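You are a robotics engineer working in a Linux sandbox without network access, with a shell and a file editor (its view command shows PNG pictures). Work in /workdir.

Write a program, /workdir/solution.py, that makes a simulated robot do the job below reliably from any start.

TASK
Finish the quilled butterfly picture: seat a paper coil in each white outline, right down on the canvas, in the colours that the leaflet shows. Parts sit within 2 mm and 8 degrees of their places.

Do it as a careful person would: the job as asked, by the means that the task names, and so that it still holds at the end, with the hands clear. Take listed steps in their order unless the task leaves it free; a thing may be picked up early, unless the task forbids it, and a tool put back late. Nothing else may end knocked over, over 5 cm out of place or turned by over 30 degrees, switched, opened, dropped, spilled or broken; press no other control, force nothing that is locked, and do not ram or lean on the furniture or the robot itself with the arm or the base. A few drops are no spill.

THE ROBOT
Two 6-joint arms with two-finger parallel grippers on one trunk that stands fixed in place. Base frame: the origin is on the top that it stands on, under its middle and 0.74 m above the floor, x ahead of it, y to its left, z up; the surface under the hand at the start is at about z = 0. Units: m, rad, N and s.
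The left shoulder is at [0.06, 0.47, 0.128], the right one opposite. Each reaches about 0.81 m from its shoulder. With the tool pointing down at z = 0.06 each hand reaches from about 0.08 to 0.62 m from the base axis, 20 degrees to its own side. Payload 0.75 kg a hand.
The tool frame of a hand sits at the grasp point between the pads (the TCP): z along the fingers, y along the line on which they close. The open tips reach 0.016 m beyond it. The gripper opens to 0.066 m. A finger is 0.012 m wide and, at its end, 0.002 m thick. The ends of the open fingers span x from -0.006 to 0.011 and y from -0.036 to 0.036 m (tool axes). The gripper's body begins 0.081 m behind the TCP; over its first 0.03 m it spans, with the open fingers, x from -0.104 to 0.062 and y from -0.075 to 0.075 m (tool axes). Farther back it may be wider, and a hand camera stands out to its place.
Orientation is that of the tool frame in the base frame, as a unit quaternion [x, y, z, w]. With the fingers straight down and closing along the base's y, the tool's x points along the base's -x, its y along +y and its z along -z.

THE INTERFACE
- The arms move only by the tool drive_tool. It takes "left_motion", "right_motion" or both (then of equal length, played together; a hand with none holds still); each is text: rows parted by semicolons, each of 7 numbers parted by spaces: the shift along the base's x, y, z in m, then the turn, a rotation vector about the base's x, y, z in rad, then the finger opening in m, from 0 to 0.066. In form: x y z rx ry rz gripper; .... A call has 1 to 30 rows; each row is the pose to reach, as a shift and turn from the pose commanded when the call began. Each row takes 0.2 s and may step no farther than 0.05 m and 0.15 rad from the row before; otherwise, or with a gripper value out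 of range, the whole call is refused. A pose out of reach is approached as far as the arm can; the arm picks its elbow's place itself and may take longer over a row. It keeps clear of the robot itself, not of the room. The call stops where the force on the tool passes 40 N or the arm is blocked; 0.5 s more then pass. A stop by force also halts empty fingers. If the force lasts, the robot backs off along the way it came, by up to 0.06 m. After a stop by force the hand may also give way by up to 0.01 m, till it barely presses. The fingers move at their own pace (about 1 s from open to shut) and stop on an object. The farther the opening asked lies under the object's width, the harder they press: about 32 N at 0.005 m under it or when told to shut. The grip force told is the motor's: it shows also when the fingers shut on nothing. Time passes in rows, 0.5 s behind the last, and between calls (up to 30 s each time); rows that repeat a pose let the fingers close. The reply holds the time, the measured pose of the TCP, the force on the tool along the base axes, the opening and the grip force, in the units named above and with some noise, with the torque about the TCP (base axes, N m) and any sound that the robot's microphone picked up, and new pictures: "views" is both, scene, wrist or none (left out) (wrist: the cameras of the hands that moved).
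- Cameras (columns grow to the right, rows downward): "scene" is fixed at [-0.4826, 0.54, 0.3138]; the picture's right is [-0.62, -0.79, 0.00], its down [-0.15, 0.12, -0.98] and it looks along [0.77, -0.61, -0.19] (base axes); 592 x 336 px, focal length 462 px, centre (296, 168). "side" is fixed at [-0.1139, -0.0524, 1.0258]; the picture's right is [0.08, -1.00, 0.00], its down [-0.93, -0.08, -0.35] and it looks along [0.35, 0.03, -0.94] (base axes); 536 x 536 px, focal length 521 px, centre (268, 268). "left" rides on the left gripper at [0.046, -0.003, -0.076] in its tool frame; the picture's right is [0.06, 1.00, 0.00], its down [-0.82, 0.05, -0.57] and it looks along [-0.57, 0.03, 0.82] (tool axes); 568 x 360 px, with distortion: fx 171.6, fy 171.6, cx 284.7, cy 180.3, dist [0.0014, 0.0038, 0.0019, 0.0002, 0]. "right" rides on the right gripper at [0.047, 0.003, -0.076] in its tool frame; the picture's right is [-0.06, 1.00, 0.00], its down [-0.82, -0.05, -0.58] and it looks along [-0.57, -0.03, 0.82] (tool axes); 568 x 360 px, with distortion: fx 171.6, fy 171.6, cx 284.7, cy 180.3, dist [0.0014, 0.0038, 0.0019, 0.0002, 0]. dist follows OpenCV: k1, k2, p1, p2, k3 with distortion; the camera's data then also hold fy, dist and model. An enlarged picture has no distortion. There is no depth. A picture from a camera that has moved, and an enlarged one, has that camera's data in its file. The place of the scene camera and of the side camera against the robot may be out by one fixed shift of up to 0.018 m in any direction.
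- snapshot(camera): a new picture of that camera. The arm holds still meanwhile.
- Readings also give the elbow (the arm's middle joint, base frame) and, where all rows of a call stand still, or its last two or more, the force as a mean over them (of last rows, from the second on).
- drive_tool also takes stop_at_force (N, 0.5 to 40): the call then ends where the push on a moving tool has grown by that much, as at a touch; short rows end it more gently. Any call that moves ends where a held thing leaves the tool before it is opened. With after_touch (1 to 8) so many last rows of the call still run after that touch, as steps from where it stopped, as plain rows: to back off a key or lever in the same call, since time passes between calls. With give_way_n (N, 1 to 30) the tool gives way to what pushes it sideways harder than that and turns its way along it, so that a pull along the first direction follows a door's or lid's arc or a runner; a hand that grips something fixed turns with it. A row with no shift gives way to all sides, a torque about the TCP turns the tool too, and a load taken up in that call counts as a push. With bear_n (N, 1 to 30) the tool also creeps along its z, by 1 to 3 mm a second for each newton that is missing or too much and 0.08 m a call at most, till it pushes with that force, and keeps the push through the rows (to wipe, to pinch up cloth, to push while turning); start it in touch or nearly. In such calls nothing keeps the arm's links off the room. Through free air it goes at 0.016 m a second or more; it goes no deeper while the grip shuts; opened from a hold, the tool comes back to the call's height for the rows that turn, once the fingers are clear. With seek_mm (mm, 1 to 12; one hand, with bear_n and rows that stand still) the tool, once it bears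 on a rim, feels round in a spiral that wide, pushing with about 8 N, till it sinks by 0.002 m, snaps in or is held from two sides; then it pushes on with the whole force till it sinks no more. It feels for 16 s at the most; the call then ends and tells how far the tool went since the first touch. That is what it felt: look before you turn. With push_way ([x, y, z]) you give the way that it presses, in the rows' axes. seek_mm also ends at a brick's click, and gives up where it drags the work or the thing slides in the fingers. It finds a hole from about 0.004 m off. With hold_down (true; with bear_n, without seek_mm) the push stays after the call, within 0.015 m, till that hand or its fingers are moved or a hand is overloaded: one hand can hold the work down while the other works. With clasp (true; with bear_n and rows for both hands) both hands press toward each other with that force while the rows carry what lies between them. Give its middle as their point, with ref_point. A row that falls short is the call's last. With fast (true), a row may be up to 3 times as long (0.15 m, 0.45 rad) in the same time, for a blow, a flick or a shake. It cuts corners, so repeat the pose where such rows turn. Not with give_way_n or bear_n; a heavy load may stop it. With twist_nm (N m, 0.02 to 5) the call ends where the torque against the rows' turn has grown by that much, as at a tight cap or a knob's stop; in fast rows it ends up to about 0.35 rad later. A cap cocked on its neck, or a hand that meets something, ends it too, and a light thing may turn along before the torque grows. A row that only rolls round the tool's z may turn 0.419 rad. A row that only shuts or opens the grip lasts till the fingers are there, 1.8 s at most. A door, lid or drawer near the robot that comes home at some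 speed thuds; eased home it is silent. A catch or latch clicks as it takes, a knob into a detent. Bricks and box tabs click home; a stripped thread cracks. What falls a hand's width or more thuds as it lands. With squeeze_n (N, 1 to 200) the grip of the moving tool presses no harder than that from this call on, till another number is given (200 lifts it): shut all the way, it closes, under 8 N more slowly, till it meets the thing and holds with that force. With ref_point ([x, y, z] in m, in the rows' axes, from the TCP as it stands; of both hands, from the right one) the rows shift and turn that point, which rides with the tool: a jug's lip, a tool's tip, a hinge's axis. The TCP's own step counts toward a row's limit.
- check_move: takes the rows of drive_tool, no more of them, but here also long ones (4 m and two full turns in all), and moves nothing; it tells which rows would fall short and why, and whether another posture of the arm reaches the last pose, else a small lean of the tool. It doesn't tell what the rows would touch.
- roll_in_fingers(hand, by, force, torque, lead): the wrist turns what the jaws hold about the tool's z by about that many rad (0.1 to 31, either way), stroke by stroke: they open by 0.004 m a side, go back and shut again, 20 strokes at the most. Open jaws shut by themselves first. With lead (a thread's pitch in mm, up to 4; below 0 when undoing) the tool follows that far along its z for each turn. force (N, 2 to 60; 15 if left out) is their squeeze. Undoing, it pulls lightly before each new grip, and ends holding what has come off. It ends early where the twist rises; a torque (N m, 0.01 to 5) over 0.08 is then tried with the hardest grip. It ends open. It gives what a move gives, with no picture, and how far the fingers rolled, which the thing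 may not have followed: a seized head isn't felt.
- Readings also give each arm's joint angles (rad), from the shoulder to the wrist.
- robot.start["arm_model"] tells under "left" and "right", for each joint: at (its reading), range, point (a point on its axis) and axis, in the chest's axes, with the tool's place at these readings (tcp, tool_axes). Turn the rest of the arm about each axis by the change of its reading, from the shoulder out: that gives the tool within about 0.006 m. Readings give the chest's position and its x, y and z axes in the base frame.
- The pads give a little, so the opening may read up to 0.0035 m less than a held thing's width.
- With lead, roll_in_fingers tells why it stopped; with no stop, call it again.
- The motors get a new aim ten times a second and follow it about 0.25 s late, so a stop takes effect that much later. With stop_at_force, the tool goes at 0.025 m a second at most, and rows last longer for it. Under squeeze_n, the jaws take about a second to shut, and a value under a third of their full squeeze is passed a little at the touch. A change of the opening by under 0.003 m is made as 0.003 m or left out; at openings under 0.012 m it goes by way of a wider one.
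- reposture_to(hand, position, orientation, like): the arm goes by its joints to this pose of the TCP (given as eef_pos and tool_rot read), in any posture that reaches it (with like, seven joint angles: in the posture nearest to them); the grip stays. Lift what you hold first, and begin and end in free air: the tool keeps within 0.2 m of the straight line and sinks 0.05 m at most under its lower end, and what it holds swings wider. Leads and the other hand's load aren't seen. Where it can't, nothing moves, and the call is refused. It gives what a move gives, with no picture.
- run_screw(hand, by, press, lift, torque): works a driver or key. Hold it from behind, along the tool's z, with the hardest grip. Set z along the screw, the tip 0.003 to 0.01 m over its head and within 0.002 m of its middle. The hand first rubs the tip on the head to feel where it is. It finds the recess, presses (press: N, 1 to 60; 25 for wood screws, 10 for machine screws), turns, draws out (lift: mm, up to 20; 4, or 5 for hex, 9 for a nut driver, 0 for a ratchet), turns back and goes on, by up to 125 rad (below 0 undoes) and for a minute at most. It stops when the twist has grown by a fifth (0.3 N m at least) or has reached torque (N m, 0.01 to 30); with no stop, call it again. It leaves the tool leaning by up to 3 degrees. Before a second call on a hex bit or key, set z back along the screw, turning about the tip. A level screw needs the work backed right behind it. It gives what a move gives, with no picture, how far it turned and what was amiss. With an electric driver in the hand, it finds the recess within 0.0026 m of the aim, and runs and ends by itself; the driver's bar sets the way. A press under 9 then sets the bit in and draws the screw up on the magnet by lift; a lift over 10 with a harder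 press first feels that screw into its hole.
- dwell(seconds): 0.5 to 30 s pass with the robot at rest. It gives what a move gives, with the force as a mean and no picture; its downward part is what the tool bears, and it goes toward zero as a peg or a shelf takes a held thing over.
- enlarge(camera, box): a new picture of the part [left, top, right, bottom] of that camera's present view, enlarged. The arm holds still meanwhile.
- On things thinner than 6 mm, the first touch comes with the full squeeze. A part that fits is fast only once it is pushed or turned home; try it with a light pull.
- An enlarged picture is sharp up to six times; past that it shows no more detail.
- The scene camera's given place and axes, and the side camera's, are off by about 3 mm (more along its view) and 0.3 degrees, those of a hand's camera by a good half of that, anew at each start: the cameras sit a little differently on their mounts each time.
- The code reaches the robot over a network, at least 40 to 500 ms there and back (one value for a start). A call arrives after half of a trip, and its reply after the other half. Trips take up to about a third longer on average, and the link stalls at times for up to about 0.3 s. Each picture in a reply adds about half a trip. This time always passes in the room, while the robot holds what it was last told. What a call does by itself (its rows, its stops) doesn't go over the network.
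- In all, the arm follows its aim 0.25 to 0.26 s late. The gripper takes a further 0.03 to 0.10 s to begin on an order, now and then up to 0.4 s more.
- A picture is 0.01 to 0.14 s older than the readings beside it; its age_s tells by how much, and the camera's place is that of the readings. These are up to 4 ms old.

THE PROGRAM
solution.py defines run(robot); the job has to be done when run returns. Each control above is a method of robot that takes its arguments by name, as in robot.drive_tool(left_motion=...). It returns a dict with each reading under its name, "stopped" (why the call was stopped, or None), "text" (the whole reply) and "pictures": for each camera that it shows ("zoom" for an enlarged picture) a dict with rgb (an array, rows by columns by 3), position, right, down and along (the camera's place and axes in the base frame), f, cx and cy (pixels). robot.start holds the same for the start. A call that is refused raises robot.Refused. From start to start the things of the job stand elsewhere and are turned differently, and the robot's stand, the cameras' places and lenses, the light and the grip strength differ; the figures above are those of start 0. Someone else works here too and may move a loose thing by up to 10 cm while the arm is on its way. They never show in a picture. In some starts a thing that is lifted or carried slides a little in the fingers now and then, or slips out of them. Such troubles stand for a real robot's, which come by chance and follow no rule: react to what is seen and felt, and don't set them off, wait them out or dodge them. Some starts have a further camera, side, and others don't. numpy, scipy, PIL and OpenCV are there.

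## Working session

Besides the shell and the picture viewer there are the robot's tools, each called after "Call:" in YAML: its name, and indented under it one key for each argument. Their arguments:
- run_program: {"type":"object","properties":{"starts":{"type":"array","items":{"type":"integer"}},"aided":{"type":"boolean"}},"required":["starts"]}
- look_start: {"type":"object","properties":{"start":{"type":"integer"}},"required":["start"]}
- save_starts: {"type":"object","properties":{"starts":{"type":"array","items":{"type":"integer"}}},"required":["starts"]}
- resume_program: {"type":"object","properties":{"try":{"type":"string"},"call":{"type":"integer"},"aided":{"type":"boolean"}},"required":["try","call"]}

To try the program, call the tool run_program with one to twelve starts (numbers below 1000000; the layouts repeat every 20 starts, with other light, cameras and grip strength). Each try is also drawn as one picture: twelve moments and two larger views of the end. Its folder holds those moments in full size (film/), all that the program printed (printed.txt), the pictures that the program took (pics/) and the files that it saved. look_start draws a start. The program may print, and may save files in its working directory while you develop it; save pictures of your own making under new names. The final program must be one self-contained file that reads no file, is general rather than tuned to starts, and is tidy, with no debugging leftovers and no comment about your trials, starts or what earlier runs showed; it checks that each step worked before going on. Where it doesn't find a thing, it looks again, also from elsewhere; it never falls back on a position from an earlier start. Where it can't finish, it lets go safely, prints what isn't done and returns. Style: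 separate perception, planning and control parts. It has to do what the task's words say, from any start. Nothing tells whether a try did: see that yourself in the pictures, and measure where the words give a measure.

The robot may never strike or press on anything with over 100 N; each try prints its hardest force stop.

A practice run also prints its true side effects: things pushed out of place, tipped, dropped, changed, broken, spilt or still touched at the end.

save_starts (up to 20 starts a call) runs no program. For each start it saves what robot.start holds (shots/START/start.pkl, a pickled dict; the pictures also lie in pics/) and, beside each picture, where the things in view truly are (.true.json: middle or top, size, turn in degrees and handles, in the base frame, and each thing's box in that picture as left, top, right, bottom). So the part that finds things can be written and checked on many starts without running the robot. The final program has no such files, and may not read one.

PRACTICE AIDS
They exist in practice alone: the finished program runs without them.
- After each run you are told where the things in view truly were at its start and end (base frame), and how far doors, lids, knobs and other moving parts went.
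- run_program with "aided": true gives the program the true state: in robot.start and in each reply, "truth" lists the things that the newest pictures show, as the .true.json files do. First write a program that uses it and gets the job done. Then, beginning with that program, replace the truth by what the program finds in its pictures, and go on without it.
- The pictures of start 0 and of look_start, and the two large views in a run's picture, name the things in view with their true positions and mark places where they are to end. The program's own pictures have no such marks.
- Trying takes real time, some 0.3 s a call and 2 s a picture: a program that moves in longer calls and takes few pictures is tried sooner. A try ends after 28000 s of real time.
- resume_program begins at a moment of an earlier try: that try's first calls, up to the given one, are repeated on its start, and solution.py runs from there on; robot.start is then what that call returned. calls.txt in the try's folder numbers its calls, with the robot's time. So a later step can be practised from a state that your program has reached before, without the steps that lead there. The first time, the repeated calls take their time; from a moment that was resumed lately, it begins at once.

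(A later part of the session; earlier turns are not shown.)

```bash
cd /workdir && ls -la . src && wc -l src/*
```

```text
.:
total 93956
drwxr-xr-x  8 agent agent     4096 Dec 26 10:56 .
drwxr-xr-x 22 root  root      4096 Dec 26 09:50 ..
-rw-r--r--  1 agent agent 96018885 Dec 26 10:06 V.pkl
-rw-r--r--  1 agent agent      675 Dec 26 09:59 an1.py
-rw-r--r--  1 agent agent     1400 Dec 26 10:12 an2.py
-rw-r--r--  1 agent agent      302 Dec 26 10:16 an3.py
-rw-r--r--  1 agent agent      938 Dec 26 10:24 an4.py
-rw-r--r--  1 agent agent      768 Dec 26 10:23 an5.py
-rw-r--r--  1 agent agent     3849 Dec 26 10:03 ba.py
-rw-r--r--  1 agent agent     7585 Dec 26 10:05 ba.txt
-rw-r--r--  1 agent agent     1472 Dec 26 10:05 ba2.py
-rw-r--r--  1 agent agent     2377 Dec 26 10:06 cal1.py
-rw-r--r--  1 agent agent     1938 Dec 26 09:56 exp_head.py
-rw-r--r--  1 agent agent      496 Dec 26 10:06 g.npy
-rw-r--r--  1 agent agent     1175 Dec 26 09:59 kin.py
-rw-r--r--  1 agent agent      799 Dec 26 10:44 lg.py
-rw-r--r--  1 agent agent      683 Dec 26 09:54 mont.py
drwxr-xr-x  2 agent agent     4096 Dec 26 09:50 pics
-rw-r--r--  1 agent agent     1239 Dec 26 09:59 plot.py
-rw-r--r--  1 agent agent      755 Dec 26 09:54 ranges.py
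-rw-r--r--  1 agent agent     1384 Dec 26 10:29 reach.py
-rw-r--r--  1 agent agent     1232 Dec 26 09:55 rect.py
drwxr-xr-x 17 agent agent     4096 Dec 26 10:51 runs
-rw-r--r--  1 agent agent      815 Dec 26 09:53 sheet.py
drwxr-xr-x 22 agent agent     4096 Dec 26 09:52 shots
-rw-r--r--  1 agent agent      600 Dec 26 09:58 showlog.py
-rw-r--r--  1 agent agent    32014 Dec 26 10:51 solution.py
drwxr-xr-x  2 agent agent     4096 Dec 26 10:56 src
drwxr-xr-x  3 agent agent     4096 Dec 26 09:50 start0
-rw-r--r--  1 agent agent     1288 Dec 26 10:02 t1.py
-rw-r--r--  1 agent agent     1519 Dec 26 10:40 t_cal.py
-rw-r--r--  1 agent agent      859 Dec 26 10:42 t_coil.py
-rw-r--r--  1 agent agent      908 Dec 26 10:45 t_col.py
-rw-r--r--  1 agent agent     3000 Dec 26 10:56 t_plan.py
-rw-r--r--  1 agent agent     1090 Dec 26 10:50 t_reach.py
-rw-r--r--  1 agent agent      289 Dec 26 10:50 truth.py
drwxr-xr-x  2 agent agent     4096 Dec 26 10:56 v
-rw-r--r--  1 agent agent     2263 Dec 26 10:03 vis0.py

src:
total 88
drwxr-xr-x 2 agent agent  4096 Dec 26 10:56 .
drwxr-xr-x 8 agent agent  4096 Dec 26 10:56 ..
-rw-r--r-- 1 agent agent 12376 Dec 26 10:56 a_base.py
-rw-r--r-- 1 agent agent 12585 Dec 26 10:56 b_see.py
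-rw-r--r-- 1 agent agent  3099 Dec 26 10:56 c2_scene.py
-rw-r--r-- 1 agent agent  1229 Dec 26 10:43 c_coil.py
-rw-r--r-- 1 agent agent 14635 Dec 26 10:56 d_plan.py
-rw-r--r-- 1 agent agent   650 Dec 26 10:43 dev.py
-rw-r--r-- 1 agent agent  4197 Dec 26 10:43 e_arm.py
-rw-r--r-- 1 agent agent  5608 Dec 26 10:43 x1.py
-rw-r--r-- 1 agent agent  1317 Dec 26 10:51 x2.py
  310 src/a_base.py
  250 src/b_see.py
   74 src/c2_scene.py
   27 src/c_coil.py
  274 src/d_plan.py
   18 src/dev.py
   91 src/e_arm.py
   86 src/x1.py
   23 src/x2.py
 1153 total
```

```bash
cd /workdir && cat src/a_base.py
```

```text
"""Seats the paper coils of a quilled butterfly picture in their outlines.

The hand cameras find the canvas, whose raised outlines also serve as the target on which both arms are
calibrated. The leaflet gives the colours. Each coil is taken by its upper half, measured in the fingers,
lined up over its outline and lowered into it; a last look at every outline checks the work.

Lengths are in metres and angles in radians. A pose is a 4 x 4 matrix.
"""
from dataclasses import dataclass, field

import cv2
import numpy as np
from scipy.ndimage import map_coordinates
from scipy.optimize import least_squares, linear_sum_assignment
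from scipy.spatial import ConvexHull
from scipy.spatial.transform import Rotation

MM = 0.001
HANDS = ('left', 'right')


# ======================================================================================================
# Geometry
# ======================================================================================================

def rigid(shift=(0.0, 0.0, 0.0), turn=(0.0, 0.0, 0.0)):
    pose = np.eye(4)
    pose[:3, :3] = cv2.Rodrigues(np.array(turn, float))[0]
    pose[:3, 3] = shift
    return pose


def planar(x, y, yaw, z=0.0):
    return rigid((x, y, z), (0.0, 0.0, yaw))


def raised(pose, height):
    return rigid((0.0, 0.0, height)) @ pose


def nudged(pose, step, pivot):
    """The pose turned by step[3:] about the pivot and shifted by step[:3]."""
    return rigid(pivot + step[:3], step[3:]) @ rigid(-pivot) @ pose


def inverse(pose):
    return np.linalg.inv(pose)


def carry(pose, points):
    return np.asarray(points) @ np.swapaxes(pose[..., :3, :3], -1, -2) + (
        pose[..., None, :3, 3] if pose.ndim > 2 else pose[:3, 3])


def turn_of(pose):
    return Rotation.from_matrix(pose[..., :3, :3]).as_rotvec()


def offset(pose, goal):
    """The shift and the turn, in the base axes, that lead from pose to goal."""
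    turn = goal[..., :3, :3] @ np.swapaxes(pose[..., :3, :3], -1, -2)
    return np.concatenate([goal[..., :3, 3] - pose[..., :3, 3], turn_of(turn)], -1)


def yaw_of(pose):
    return np.arctan2(pose[1, 0], pose[0, 0])


def tilt_of(pose):
    return np.arccos(np.clip(pose[2, 2], -1.0, 1.0))


def wrap(angle):
    return (angle + np.pi) % (2 * np.pi) - np.pi


def norm(vectors):
    return np.linalg.norm(vectors, axis=-1)


def unit(vectors):
    return vectors / np.maximum(norm(vectors), 1e-12)[..., None]


def heading(angle):
    return np.stack([np.cos(angle), np.sin(angle)], -1)


def at_height(points, z):
    return np.concatenate([points, np.broadcast_to(z, points.shape[:-1])[..., None]], -1)


def box_corners(xs, ys, zs):
    return np.array([(x, y, z) for x in xs for y in ys for z in zs], float)


@dataclass
class Prism:
    """An upright body: points of its contour, their outward normals, and the heights of foot and top."""
    points: np.ndarray
    normals: np.ndarray
    foot: float
    top: float

    def corners(self):
        return np.vstack([at_height(self.points, self.foot), at_height(self.points, self.top)])

    def facing(self, eye):
        return ((eye[:2] - self.points) * self.normals).sum(1) > 0

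    def silhouette(self, eye):
        """The edge that bounds the body as seen from above, its foot in front and its top behind, with normals."""
        return at_height(self.points, np.where(self.facing(eye), self.foot, self.top)), at_height(self.normals, 0.0)


class Wall(Prism):
    """A thin wall. Its sides may be as dark as the ground, so only the far edge of its top is trusted."""

    def silhouette(self, eye):
        behind = ~self.facing(eye)
        return at_height(self.points[behind], self.top), at_height(self.normals[behind], 0.0)


def round_contour(radius):
    normals = heading(np.linspace(0, 2 * np.pi, 48, endpoint=False))
    return radius * normals, normals


def drop_contour(radius, length, tip):
    """A teardrop whose round end lies about the origin and whose tip points along x."""
    flank = np.arccos((radius - tip) / length)
    back = heading(np.linspace(flank, 2 * np.pi - flank, 24))
    front = heading(np.linspace(-flank, flank, 5))
    arc, point = radius * back, tip * front + (length, 0.0)
    points = [arc, np.linspace(arc[-1], point[0], 14)[1:-1], point, np.linspace(point[-1], arc[0], 14)[1:-1]]
    return np.vstack(points), np.vstack([back, np.tile(back[-1], (12, 1)), front, np.tile(back[0], (12, 1))])


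def lens_contour(half_width, half_length, tip):
    """A leaf shape about the origin with its tips along x."""
    bulge = half_width - tip
    radius = (half_length ** 2 + bulge ** 2) / (2 * bulge)
    span = np.arcsin(half_length / radius)
    side = heading(np.pi / 2 + np.linspace(-span, span, 26)[1:-1])
    end = heading(np.linspace(np.pi / 2 + span, 3 * np.pi / 2 - span, 5))
    points = np.vstack([(radius + tip) * side - (0.0, radius - bulge), tip * end - (half_length, 0.0)])
    normals = np.vstack([side, end])
    return np.vstack([points, -points]), np.vstack([normals, -normals])


# ======================================================================================================
# The kit: shapes of the coils and the pattern of the outlines
# ======================================================================================================

COIL_HEIGHT = 15 * MM
CANVAS_SIZE = np.array([0.24, 0.20])
CANVAS_TOP = 16.8 * MM
WALL_TOP = 22 * MM
WALL_THICKNESS = 1.06 * MM
FRAME_WIDTH = 17 * MM
FRAME_TOP = 12 * MM


@dataclass(eq=False)
class Kind:
    """A shape of coil. Its origin is the middle of its foot where it is widest."""
    name: str
    contour: object
    coil_sizes: tuple
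    wall_sizes: tuple
    symmetry: int

    def __post_init__(self):
        self.body = Prism(*self.contour(*np.multiply(self.coil_sizes, MM)), 0.0, COIL_HEIGHT)
        self.wall = self.contour(*np.multiply(self.wall_sizes, MM))
        self.width = 2 * self.coil_sizes[0] * MM


ROUND = Kind('round', round_contour, (10.9,), (12.21,), 0)
PETAL = Kind('petal', drop_contour, (13.0, 31.4, 1.6), (14.31, 31.24, 2.93), 1)
WING = Kind('wing', drop_contour, (10.5, 19.9, 1.6), (11.77, 19.98, 2.94), 1)
LEAF = Kind('leaf', lens_contour, (10.4, 24.8, 1.3), (11.69, 24.78, 2.52), 2)
KINDS = (ROUND, PETAL, WING, LEAF)

# Kind, place (mm to the right of and above the middle of the canvas) and direction (degrees) of each outline.
FLOWER = np.array([-42.4, 22.4])
PATTERN = [(kind, planar(*np.multiply(place, MM), np.radians(angle), CANVAS_TOP)) for kind, place, angle in (
    [(ROUND, FLOWER, 0)]
    + [(PETAL, FLOWER + 52.2 * heading(np.radians(a)), a + 180) for a in range(30, 360, 60)]
    + [(WING, (53.67, 57.63), -50), (WING, (99.12, 36.43), 180)]
    + [(LEAF, (47.2, -52.23), 34.8), (LEAF, (-25.33, -75.28), -10.2)])]


def wall_faces():
    """Both faces of all outline walls, in the frame of the canvas."""
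    points = np.vstack([carry(pose, at_height(kind.wall[0], 0.0))[:, :2] for kind, pose in PATTERN])
    normals = np.vstack([kind.wall[1] @ pose[:2, :2].T for kind, pose in PATTERN])
    normals = np.vstack([normals, -normals])
    return Wall(np.vstack([points, points]) + normals * WALL_THICKNESS / 2, normals, CANVAS_TOP, WALL_TOP)


WALLS = wall_faces()
# The stem and the butterfly's body: raised lines that hold no coil.
TRIMMINGS = MM * np.vstack([np.linspace((-8, -30), (12, -90), 12), np.linspace((66, 20), (86, 72), 10)])

# The leaflet leans on its stand. Its origin is the middle of its foot, with x to its right and y away.
LEAFLET_CORNERS = np.array([(x, y, z) for x in (-0.21, 0.21) for y, z in ((0, 0), (0.193, 0), (0.135, 0.265), (0.193, 0.265))])


# ======================================================================================================
# The robot's build
# ======================================================================================================

FULL_OPENING = 0.066
TIP_LENGTH = 0.016


def finger_corners(side, opening):
    """Corners of the hull of one finger, in the tool frame."""
    tip = box_corners((-0.005, 0.008), (0.0005, 0.003), (TIP_LENGTH,))
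    root = box_corners((-0.024, 0.029), (0.0005, 0.036), (-0.058,))
    return (np.vstack([tip, root]) + (0.0, opening / 2, 0.0)) * (1, side, 1)


class Chain:
    """Kinematics of one arm. Joint angles and poses may come in batches."""

    def __init__(self, start, hand):
        model = start['arm_model'][hand]
        chest = np.array(start['chest position'])
        self.used = np.flatnonzero(norm(np.array(model['axis'])) > 0.5)
        self.count = len(model['axis'])
        self.zero = np.array(model['at'])[self.used]
        self.limits = np.array(model['range'])[self.used]
        self.axes = unit(np.array(model['axis'])[self.used])
        self.points = np.array(model['point'])[self.used] + chest
        self.shoulder = self.points[1]
        self.home = rigid(model['tcp'] + chest, turn_of(np.array(model['tool_axes']).T))
        self.screws = np.zeros((len(self.used), 4, 4))
        for screw, axis, point in zip(self.screws, self.axes, self.points):
            screw[:3, :3] = np.cross(np.eye(3), axis)
            screw[:3, 3] = np.cross(point, axis)

    def frames(self, q):
        """The tool's pose, a point on each joint's axis and the directions of those axes."""
        angles = (np.asarray(q) - self.zero)[..., None, None]
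        moves = np.eye(4) + np.sin(angles) * self.screws + (1 - np.cos(angles)) * (self.screws @ self.screws)
        link, points, axes = np.eye(4), [], []
        for j in range(len(self.zero)):
            link = link @ moves[..., j, :, :]
            points.append(link[..., :3, :3] @ self.points[j] + link[..., :3, 3])
            axes.append(link[..., :3, :3] @ self.axes[j])
        return link @ self.home, np.stack(points, -2), np.stack(axes, -2)

    def tool(self, q):
        return self.frames(q)[0]

    def jacobian(self, q):
        tool, points, axes = self.frames(q)
        columns = np.concatenate([np.cross(axes, tool[..., None, :3, 3] - points), axes], -1)
        return np.swapaxes(columns, -1, -2)

    def guess(self, pose):
        """A posture with the elbow up and the hand turned about as in the pose."""
        def bearing(tool):
            wrist = tool[..., :3, 3] - 0.2 * tool[..., :3, 2] - self.shoulder
            return np.arctan2(wrist[..., 1], wrist[..., 0])

        def yaw(tool):
            return np.arctan2(-tool[..., 0, 1], tool[..., 1, 1])

        swing = wrap(bearing(pose) - bearing(self.home))
        q = np.tile(self.zero, pose.shape[:-2] + (1,))
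        q[..., 0] += swing * np.sign(self.axes[0, 2])
        q[..., 5] += (yaw(pose) - yaw(self.home) - swing) * np.sign(self.axes[5, 2])
        return q

    def solve(self, pose, near=None):
        """Joint angles for the pose, and whether they reach it."""
        q = self.guess(pose) if near is None else np.array(np.broadcast_to(near, pose.shape[:-2] + (6,)))
        for _ in range(25):
            error = offset(self.tool(q), pose)
            if np.abs(error).max() < 1e-6:
                break
            jacobian = self.jacobian(q)
            transposed = np.swapaxes(jacobian, -1, -2)
            step = np.linalg.solve(transposed @ jacobian + 1e-5 * np.eye(6), transposed @ error[..., None])[..., 0]
            q = q + step / np.maximum(1.0, 2.5 * np.abs(step).max(-1, keepdims=True))
        if near is None:
            q = wrap(q)
        return q, np.abs(error).max(-1) < 1e-4

    def gravity(self, q):
        """The torque with which the arm's weight turns each joint, roughly."""
        tool, points, axes = self.frames(q)
        shoulder, elbow, wrist = points[..., 1, :], points[..., 2, :], points[..., 4, :]
        masses = ((1, 0.8, (shoulder + elbow) / 2), (1, 0.3, elbow), (2, 0.6, (elbow + wrist) / 2),
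                  (5, 0.9, 0.55 * wrist + 0.45 * tool[..., :3, 3]))
        torque = 0.0
        for last, mass, centre in masses:
            moment = np.cross(centre[..., None, :] - points, (0.0, 0.0, -9.8 * mass))
            torque = torque + (moment * axes).sum(-1) * (np.arange(6) <= last)
        return torque


def hand_pose(point, yaw, lean=0.0):
    """The tool at a point, fingers down and then leant about the line on which they close.

    The hand camera looks toward the yaw, and a positive lean swings the fingertips that way too."""
    return planar(*point[:2], yaw, point[2]) @ rigid(turn=(0.0, np.pi - lean, 0.0))
```

```bash
cd /workdir && cat src/b_see.py src/c_coil.py src/c2_scene.py
```

```text
# ======================================================================================================
# Perception: pictures and the fit of known shapes to their edges
# ======================================================================================================

def camera_pose(picture):
    axes = np.array([picture['right'], picture['down'], picture['along']]).T
    return rigid(picture['position'], turn_of(axes))


class View:
    """An enlarged picture of a hand camera, with the calibrated poses of that camera and of its tool."""

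    def __init__(self, picture, hand, q, camera, tool, opening):
        self.rgb = np.asarray(picture['rgb'], np.float32)
        self.focal = float(picture['f'])
        self.centre = np.array([picture['cx'], picture['cy']], float) - 0.5
        self.hand, self.q, self.camera, self.tool = hand, q, camera, tool
        self.eye = camera[:3, 3]
        self.fingers = self.shadow([carry(tool, finger_corners(side, opening)) for side in (-1, 1)], 1.5 * MM)

    def project(self, points):
        local = (points - self.eye) @ self.camera[:3, :3]
        return self.centre + self.focal * local[..., :2] / np.maximum(local[..., 2:], 1e-3)

    def cast(self, pixels, z):
        """Where the rays through the pixels meet the level plane at that height."""
        rays = at_height((pixels - self.centre) / self.focal, 1.0) @ self.camera[:3, :3].T
        return self.eye + rays * (z - self.eye[2]) / np.minimum(rays[..., 2:], -1e-3)

    def pixel_size(self, point):
        """The length that one pixel covers at that point."""
        return max((point - self.eye) @ self.camera[:3, 2], 0.01) / self.focal

    def shadow(self, bodies, margin=0.0):
        """Mask of what the convex bodies, given by their corners, cover of the picture."""
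        mask = np.zeros(self.rgb.shape[:2], np.uint8)
        for corners in bodies:
            if ((corners - self.eye) @ self.camera[:3, 2]).max() > 0:
                hull = cv2.convexHull(np.round(np.clip(self.project(corners), -2e4, 2e4)).astype(np.int32))
                cv2.fillConvexPoly(mask, hull, 1)
                if margin:
                    width = int(2 * margin / self.pixel_size(corners[0])) + 1
                    cv2.polylines(mask, [hull], True, 1, min(width, 60))
        return mask > 0

    def sample(self, image, points, outside=0):
        """Values of an image of this view at a grid of points."""
        pixels = np.clip(self.project(points), -1e4, 1e4).astype(np.float32)
        return cv2.remap(image, pixels[..., 0], pixels[..., 1], cv2.INTER_LINEAR, borderValue=outside)

    def shows(self, points):
        """Which of the points lie in the picture and not behind a finger."""
        return self.sample((~self.fingers).astype(np.float32), np.reshape(points, (1, -1, 3)))[0] > 0.99


@dataclass
class Fit:
    pose: np.ndarray
    pivot: np.ndarray
    information: np.ndarray
    visible: int
    matched: int

    @property
    def share(self):
        return self.matched / max(self.visible, 1)


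def trace_edges(view, channel, points, normals, up, reach):
    """The sharpest nearby fall of the channel across the contour: its pixel, its direction and its strength."""
    pixels = view.project(points)
    along = view.project(points + 1e-4 * np.cross(normals, up)) - pixels
    across = unit(along[:, ::-1] * (1, -1))
    across *= np.sign(((view.project(points + 1e-4 * normals) - pixels) * across).sum(1))[:, None]
    steps = np.arange(-reach - 1.0, reach + 1.01, 0.5)
    probes = pixels[:, None] + across[:, None] * steps[:, None]
    profile = map_coordinates(channel, [probes[..., 1], probes[..., 0]], order=1, cval=np.nan)
    fall = np.nan_to_num(profile[:, :-2] - profile[:, 2:])
    steps = steps[1:-1]
    best = (fall * np.exp(-0.5 * (steps / reach) ** 2))[:, 1:-1].argmax(1) + 1
    before, peak, after = (fall[np.arange(len(best)), best + k] for k in (-1, 0, 1))
    between = np.clip(0.5 * (before - after) / np.minimum(before - 2 * peak + after, -1e-6), -1, 1)
    visible = np.isfinite(profile[:, np.abs(np.arange(profile.shape[1]) - 2 * reach - 2) <= 4]).all(1)
    return pixels + across * (steps[best] + 0.5 * between)[:, None], across, np.where(visible, peak, np.nan)


def fit_edges(view, channel, prism, pose, pivot, spread, search, strength, tolerance):
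    """Moves a prism from its expected pose onto the falling edges of the channel (NaN where hidden).

    spread says how far it may be shifted and turned about the pivot, search how far off its edges may be
    at first, strength what counts as an edge and tolerance how near an edge has to end up to match."""
    prior = np.diag(np.asarray(spread, float) ** -2)
    pixel = view.pixel_size(pivot)
    last = max(3, int(round(2 * tolerance / pixel)))
    reaches = np.round(np.geomspace(np.clip(search / pixel, last, 40), last, 6)).astype(int)
    step, fitted = np.zeros(6), pose
    for reach in reaches:
        edge, normals = prism.silhouette(carry(inverse(fitted), view.eye))
        normals = normals @ fitted[:3, :3].T
        pixels, across, fall = trace_edges(view, channel, carry(fitted, edge), normals, fitted[:3, 2], reach)
        visible = np.isfinite(fall)
        found = np.nan_to_num(fall) > strength
        edge, pixels, across = edge[found], pixels[found], across[found]
        for _ in range(4):
            points = carry(fitted, edge)
            local = (points - view.eye) @ view.camera[:3, :3]
            error = ((view.project(points) - pixels) * across).sum(1)
            slope = np.c_[across, -(across * local[:, :2]).sum(1) / local[:, 2]] * view.focal / local[:, 2:]
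            slope = slope @ view.camera[:3, :3].T
            jacobian = np.c_[slope, np.cross(points - pivot - step[:3], slope)]
            weight = 1 / (1 + (error / (0.25 * reach)) ** 2) / (reach / 3) ** 2
            information = jacobian.T @ (weight[:, None] * jacobian)
            step = step - np.linalg.solve(information + prior, jacobian.T @ (weight * error) + prior @ step)
            fitted = nudged(pose, step, pivot)
    matched = np.abs(error) < max(1.0, tolerance / pixel)
    return Fit(fitted, pivot, information, int(visible.sum()), int(matched.sum()))


def masked(channel, hidden, blur=0.6):
    return np.where(hidden, np.nan, cv2.GaussianBlur(channel, (0, 0), blur))


def table_grid(low, high, cell, z):
    """Points of a level map whose rows run along y and whose columns run along x."""
    xs, ys = np.meshgrid(np.arange(low[0], high[0], cell), np.arange(low[1], high[1], cell))
    return at_height(np.stack([xs, ys], -1), z)


# ======================================================================================================
# Perception: the canvas, and the calibration of the arms on it
# ======================================================================================================

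def wall_ridges(view):
    """Thin pale lines on a blue ground."""
    red, green, blue = np.moveaxis(cv2.GaussianBlur(view.rgb, (0, 0), 0.6), -1, 0)
    size = int(np.clip(8 * MM * view.focal / max(view.eye[2], 0.05), 2, 20)) | 1
    patch = np.ones((size + 2, size + 2), np.uint8)
    ground = (blue > 1.25 * red) & (green > 1.05 * red) & (blue > 25)
    ground = cv2.morphologyEx(ground.astype(np.uint8), cv2.MORPH_CLOSE, patch) > 0
    ridges = cv2.morphologyEx(view.rgb.min(2), cv2.MORPH_TOPHAT, patch)
    return np.clip(ridges - 10, 0, 50) * (ground & ~view.fingers)


def match_canvas(view, centre, radius, yaws, heights, cell):
    """The level pose near the centre at which the pattern covers most of the pale lines."""
    ridges, half = wall_ridges(view), int(0.135 / cell)
    size = radius + half * cell
    templates = []
    for yaw in yaws:
        template = np.zeros((2 * half + 1,) * 2, np.float32)
        cells = np.round(WALLS.points @ planar(0, 0, yaw)[:2, :2].T / cell).astype(int) + half
        template[cells[:, 1], cells[:, 0]] = 1
        templates.append(cv2.GaussianBlur(template, (0, 0), 1.0))
    best = (-1.0, None)
    for z in heights:
        grid = table_grid(centre - size, centre + size, cell, WALL_TOP - 2 * MM + z)
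        lines = cv2.GaussianBlur(view.sample(ridges, grid), (0, 0), 1.0)
        for yaw, template in zip(yaws, templates):
            scores = cv2.matchTemplate(lines, template, cv2.TM_CCORR) / np.sqrt((lines ** 2).sum() + 1)
            _, score, _, (column, row) = cv2.minMaxLoc(scores)
            if score > best[0]:
                best = (score, planar(*grid[row + half, column + half, :2], yaw, z))
    return best[1]


def fit_canvas(view, pose, spread, search, bodies=()):
    """The pose of the canvas from the edges of its walls, or None. The bodies may hide some of them."""
    channel = masked(view.rgb[..., 0], view.fingers | view.shadow(bodies, 0.8 * MM))
    walls = carry(pose, at_height(WALLS.points, WALL_TOP))
    shown = view.shows(walls)
    if shown.sum() < 60:
        return None
    pivot = walls[shown].mean(0)
    fit = fit_edges(view, channel, WALLS, pose, pivot, spread, search, 10.0, 0.3 * MM)
    return fit if fit.matched > 40 and fit.share > 0.55 else None


def spreads(shift, height, tilt, yaw):
    return np.array([shift, shift, height, tilt, tilt, yaw])


class Calibration:
    """Offsets of the joints and of the hand cameras, and the canvas pose, fitted to sightings of the canvas."""
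    ARM_SPREAD = np.r_[0.02, 0.02, 0.02, 0.05, 0.04, 0.05, [2 * MM] * 3, [0.003] * 3]
    CANVAS_SPREAD = np.array([0.2, 0.2, 0.5, 1.5 * MM])
    MODEL_ERROR = spreads(0.4 * MM, 0.4 * MM, 0.003, 0.003)

    def __init__(self, chains, mounts):
        self.chains, self.mounts = chains, mounts
        self.spread = np.r_[self.ARM_SPREAD, self.ARM_SPREAD, self.CANVAS_SPREAD]
        self.expected = np.zeros(len(self.spread))
        self.values = self.expected.copy()
        self.sightings = {hand: [] for hand in HANDS}

    def arm_values(self, hand, values=None):
        return (self.values if values is None else values)[12 * HANDS.index(hand):][:12]

    def offsets(self, hand):
        return self.arm_values(hand)[:6]

    def mount(self, hand, values=None):
        mine = self.arm_values(hand, values)
        return rigid(mine[6:9], mine[9:]) @ self.mounts[hand]

    @property
    def canvas(self):
        return planar(*self.values[24:])

    def view(self, hand, picture, near, opening):
        chain = self.chains[hand]
        q = chain.solve(camera_pose(picture) @ inverse(self.mounts[hand]), near)[0]
        tool = chain.tool(q + self.offsets(hand))
        return View(picture, hand, q, tool @ self.mount(hand), tool, opening)

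    def add(self, view, fit):
        if not any(self.sightings.values()):
            self.expected[24:27] = self.values[24:27] = *fit.pose[:2, 3], yaw_of(fit.pose)
        covariance = np.linalg.inv(fit.information + 1e-3 * np.eye(6)) + np.diag(self.MODEL_ERROR ** 2)
        whitening = np.linalg.inv(np.linalg.cholesky(covariance))
        seen = rigid(fit.pivot)
        self.sightings[view.hand].append((view.q, inverse(view.camera) @ seen, inverse(fit.pose) @ seen, whitening))
        self.values = least_squares(self._residuals, self.values, x_scale=self.spread, loss='soft_l1',
                                    f_scale=2.0, max_nfev=12, ftol=1e-4).x

    def _residuals(self, values):
        parts = [(values - self.expected) / self.spread]
        for hand, sightings in self.sightings.items():
            if sightings:
                q, in_camera, on_canvas, whitening = map(np.array, zip(*sightings))
                cameras = self.chains[hand].tool(q + self.arm_values(hand, values)[:6]) @ self.mount(hand, values)
                errors = offset(cameras @ in_camera, planar(*values[24:]) @ on_canvas)
                parts.append((whitening @ errors[..., None]).ravel())
        return np.concatenate(parts)


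def sight_canvas(view, expected, bodies=()):
    """Fits the canvas near its expected pose, or anywhere in front of the robot if there is none."""
    loose = spreads(0.02, 0.02, 0.06, 0.06)
    if expected is None:
        expected = match_canvas(view, np.array([0.28, 0.0]), 0.22, np.radians(np.arange(0, 360, 4)),
                                (-0.015, 0.0, 0.015), 2.5 * MM)
    else:
        fit = fit_canvas(view, expected, loose, 2.5 * MM, bodies)
        if fit and fit.share > 0.7:
            return fit
    pose = match_canvas(view, expected[:2, 3], 0.045, yaw_of(expected) + np.radians(np.arange(-6, 7, 2)),
                        np.arange(-0.024, 0.025, 0.006), 1.5 * MM)
    return fit_canvas(view, pose, loose, 5 * MM, bodies)


# ======================================================================================================
# Perception: coils
# ======================================================================================================

# Shares of red, green and blue in each colour of paper.
PAPERS = {'yellow': (0.52, 0.39, 0.09), 'orange': (0.575, 0.295, 0.13), 'pink': (0.46, 0.22, 0.32),
          'purple': (0.32, 0.20, 0.48), 'green': (0.27, 0.54, 0.19)}


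def chroma(rgb, blur=0.8):
    smooth = cv2.GaussianBlur(rgb, (0, 0), blur) + 3
    return smooth / smooth.sum(-1, keepdims=True)


def fit_coil(view, kind, colour, pose, spread, search, bodies=()):
    """The pose of a coil from its silhouette, starting from the expected pose."""
    shares = chroma(view.rgb)
    hidden = view.fingers | view.shadow(bodies)
    inside = shares[view.shadow([carry(pose, kind.body.corners())]) & ~hidden]
    inside = inside[norm(inside - PAPERS[colour]) < 0.09]
    if len(inside) < 20:
        return None
    channel = np.where(hidden, np.nan, -norm(shares - np.median(inside, 0)))
    return fit_edges(view, channel, kind.body, pose, carry(pose, (0.0, 0.0, COIL_HEIGHT / 2)), spread, search,
                     0.012, 0.5 * MM)


# ======================================================================================================
# What is known of the table
# ======================================================================================================

@dataclass(eq=False)
class Coil:
    kind: Kind
    colour: str
    pose: np.ndarray
    failures: int = 0

    @property
    def middle(self):
        return carry(self.pose, (self.kind.body.points[:, 0].mean(), 0.0, COIL_HEIGHT / 2))

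    def corners(self):
        return carry(self.pose, self.kind.body.corners())

    def distance(self, points):
        local, body = carry(inverse(self.pose), points), self.kind.body
        beside = (local[..., :2] @ body.normals.T - (body.points * body.normals).sum(1)).max(-1)
        return np.maximum(beside, local[..., 2] - COIL_HEIGHT)


@dataclass(eq=False)
class Outline:
    kind: Kind
    pose: np.ndarray
    colour: str = None
    coil: Coil = None

    def takes(self, coil):
        return (coil.kind, coil.colour) == (self.kind, self.colour)


@dataclass
class Scene:
    calibration: Calibration
    outlines: list = field(default_factory=lambda: [Outline(kind, pose) for kind, pose in PATTERN])
    coils: list = field(default_factory=list)
    leaflet: np.ndarray = None

    def place_of(self, outline):
        return self.calibration.canvas @ outline.pose

    def fixtures(self):
        """The canvas and the leaflet as solids."""
        half, outer = CANVAS_SIZE / 2, CANVAS_SIZE / 2 + FRAME_WIDTH
        boxes = [box_corners((-half[0], half[0]), (-half[1], half[1]), (0.0, CANVAS_TOP)),
                 box_corners((-outer[0], outer[0]), (-outer[1], outer[1]), (0.0, FRAME_TOP))]
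        solids = [solid(carry(self.calibration.canvas, box)) for box in boxes]
        return solids + ([] if self.leaflet is None else [solid(carry(self.leaflet, LEAFLET_CORNERS))])

    def free_spots(self, coil):
        """Places on the table or on the bare canvas with room for the coil and the fingers, from the middle out."""
        spots = table_grid((0.1, -0.3), (0.45, 0.3), 0.01, 0.0).reshape(-1, 3)
        local = carry(inverse(self.calibration.canvas), spots)[:, :2]
        beyond = (np.abs(local) - CANVAS_SIZE / 2).max(1)
        walls = norm(local[:, None] - np.vstack([WALLS.points[::4], TRIMMINGS])).min(1)
        radius = norm(coil.kind.body.points).max() + 4 * MM
        spots[:, 2] = np.where(beyond < 0, CANVAS_TOP, 0.0) + self.calibration.canvas[2, 3] * (beyond < 0)
        free = np.where(beyond < 0, (walls > radius) & (beyond < -0.02), beyond > FRAME_WIDTH + radius)
        for faces in self.fixtures()[2:]:
            free &= distance_to(faces, spots) > radius + 0.01
        for other in self.coils:
            if other is not coil:
                free &= other.distance(spots + (0, 0, 0.005)) > radius + 0.006
        chosen = []
        for spot in spots[free][np.argsort(norm(spots[free, :2] - (0.27, 0.0)))]:
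            if len(chosen) < 24 and all(norm(spot - other) > 0.045 for other in chosen):
                chosen.append(spot)
        return np.array(chosen)
```

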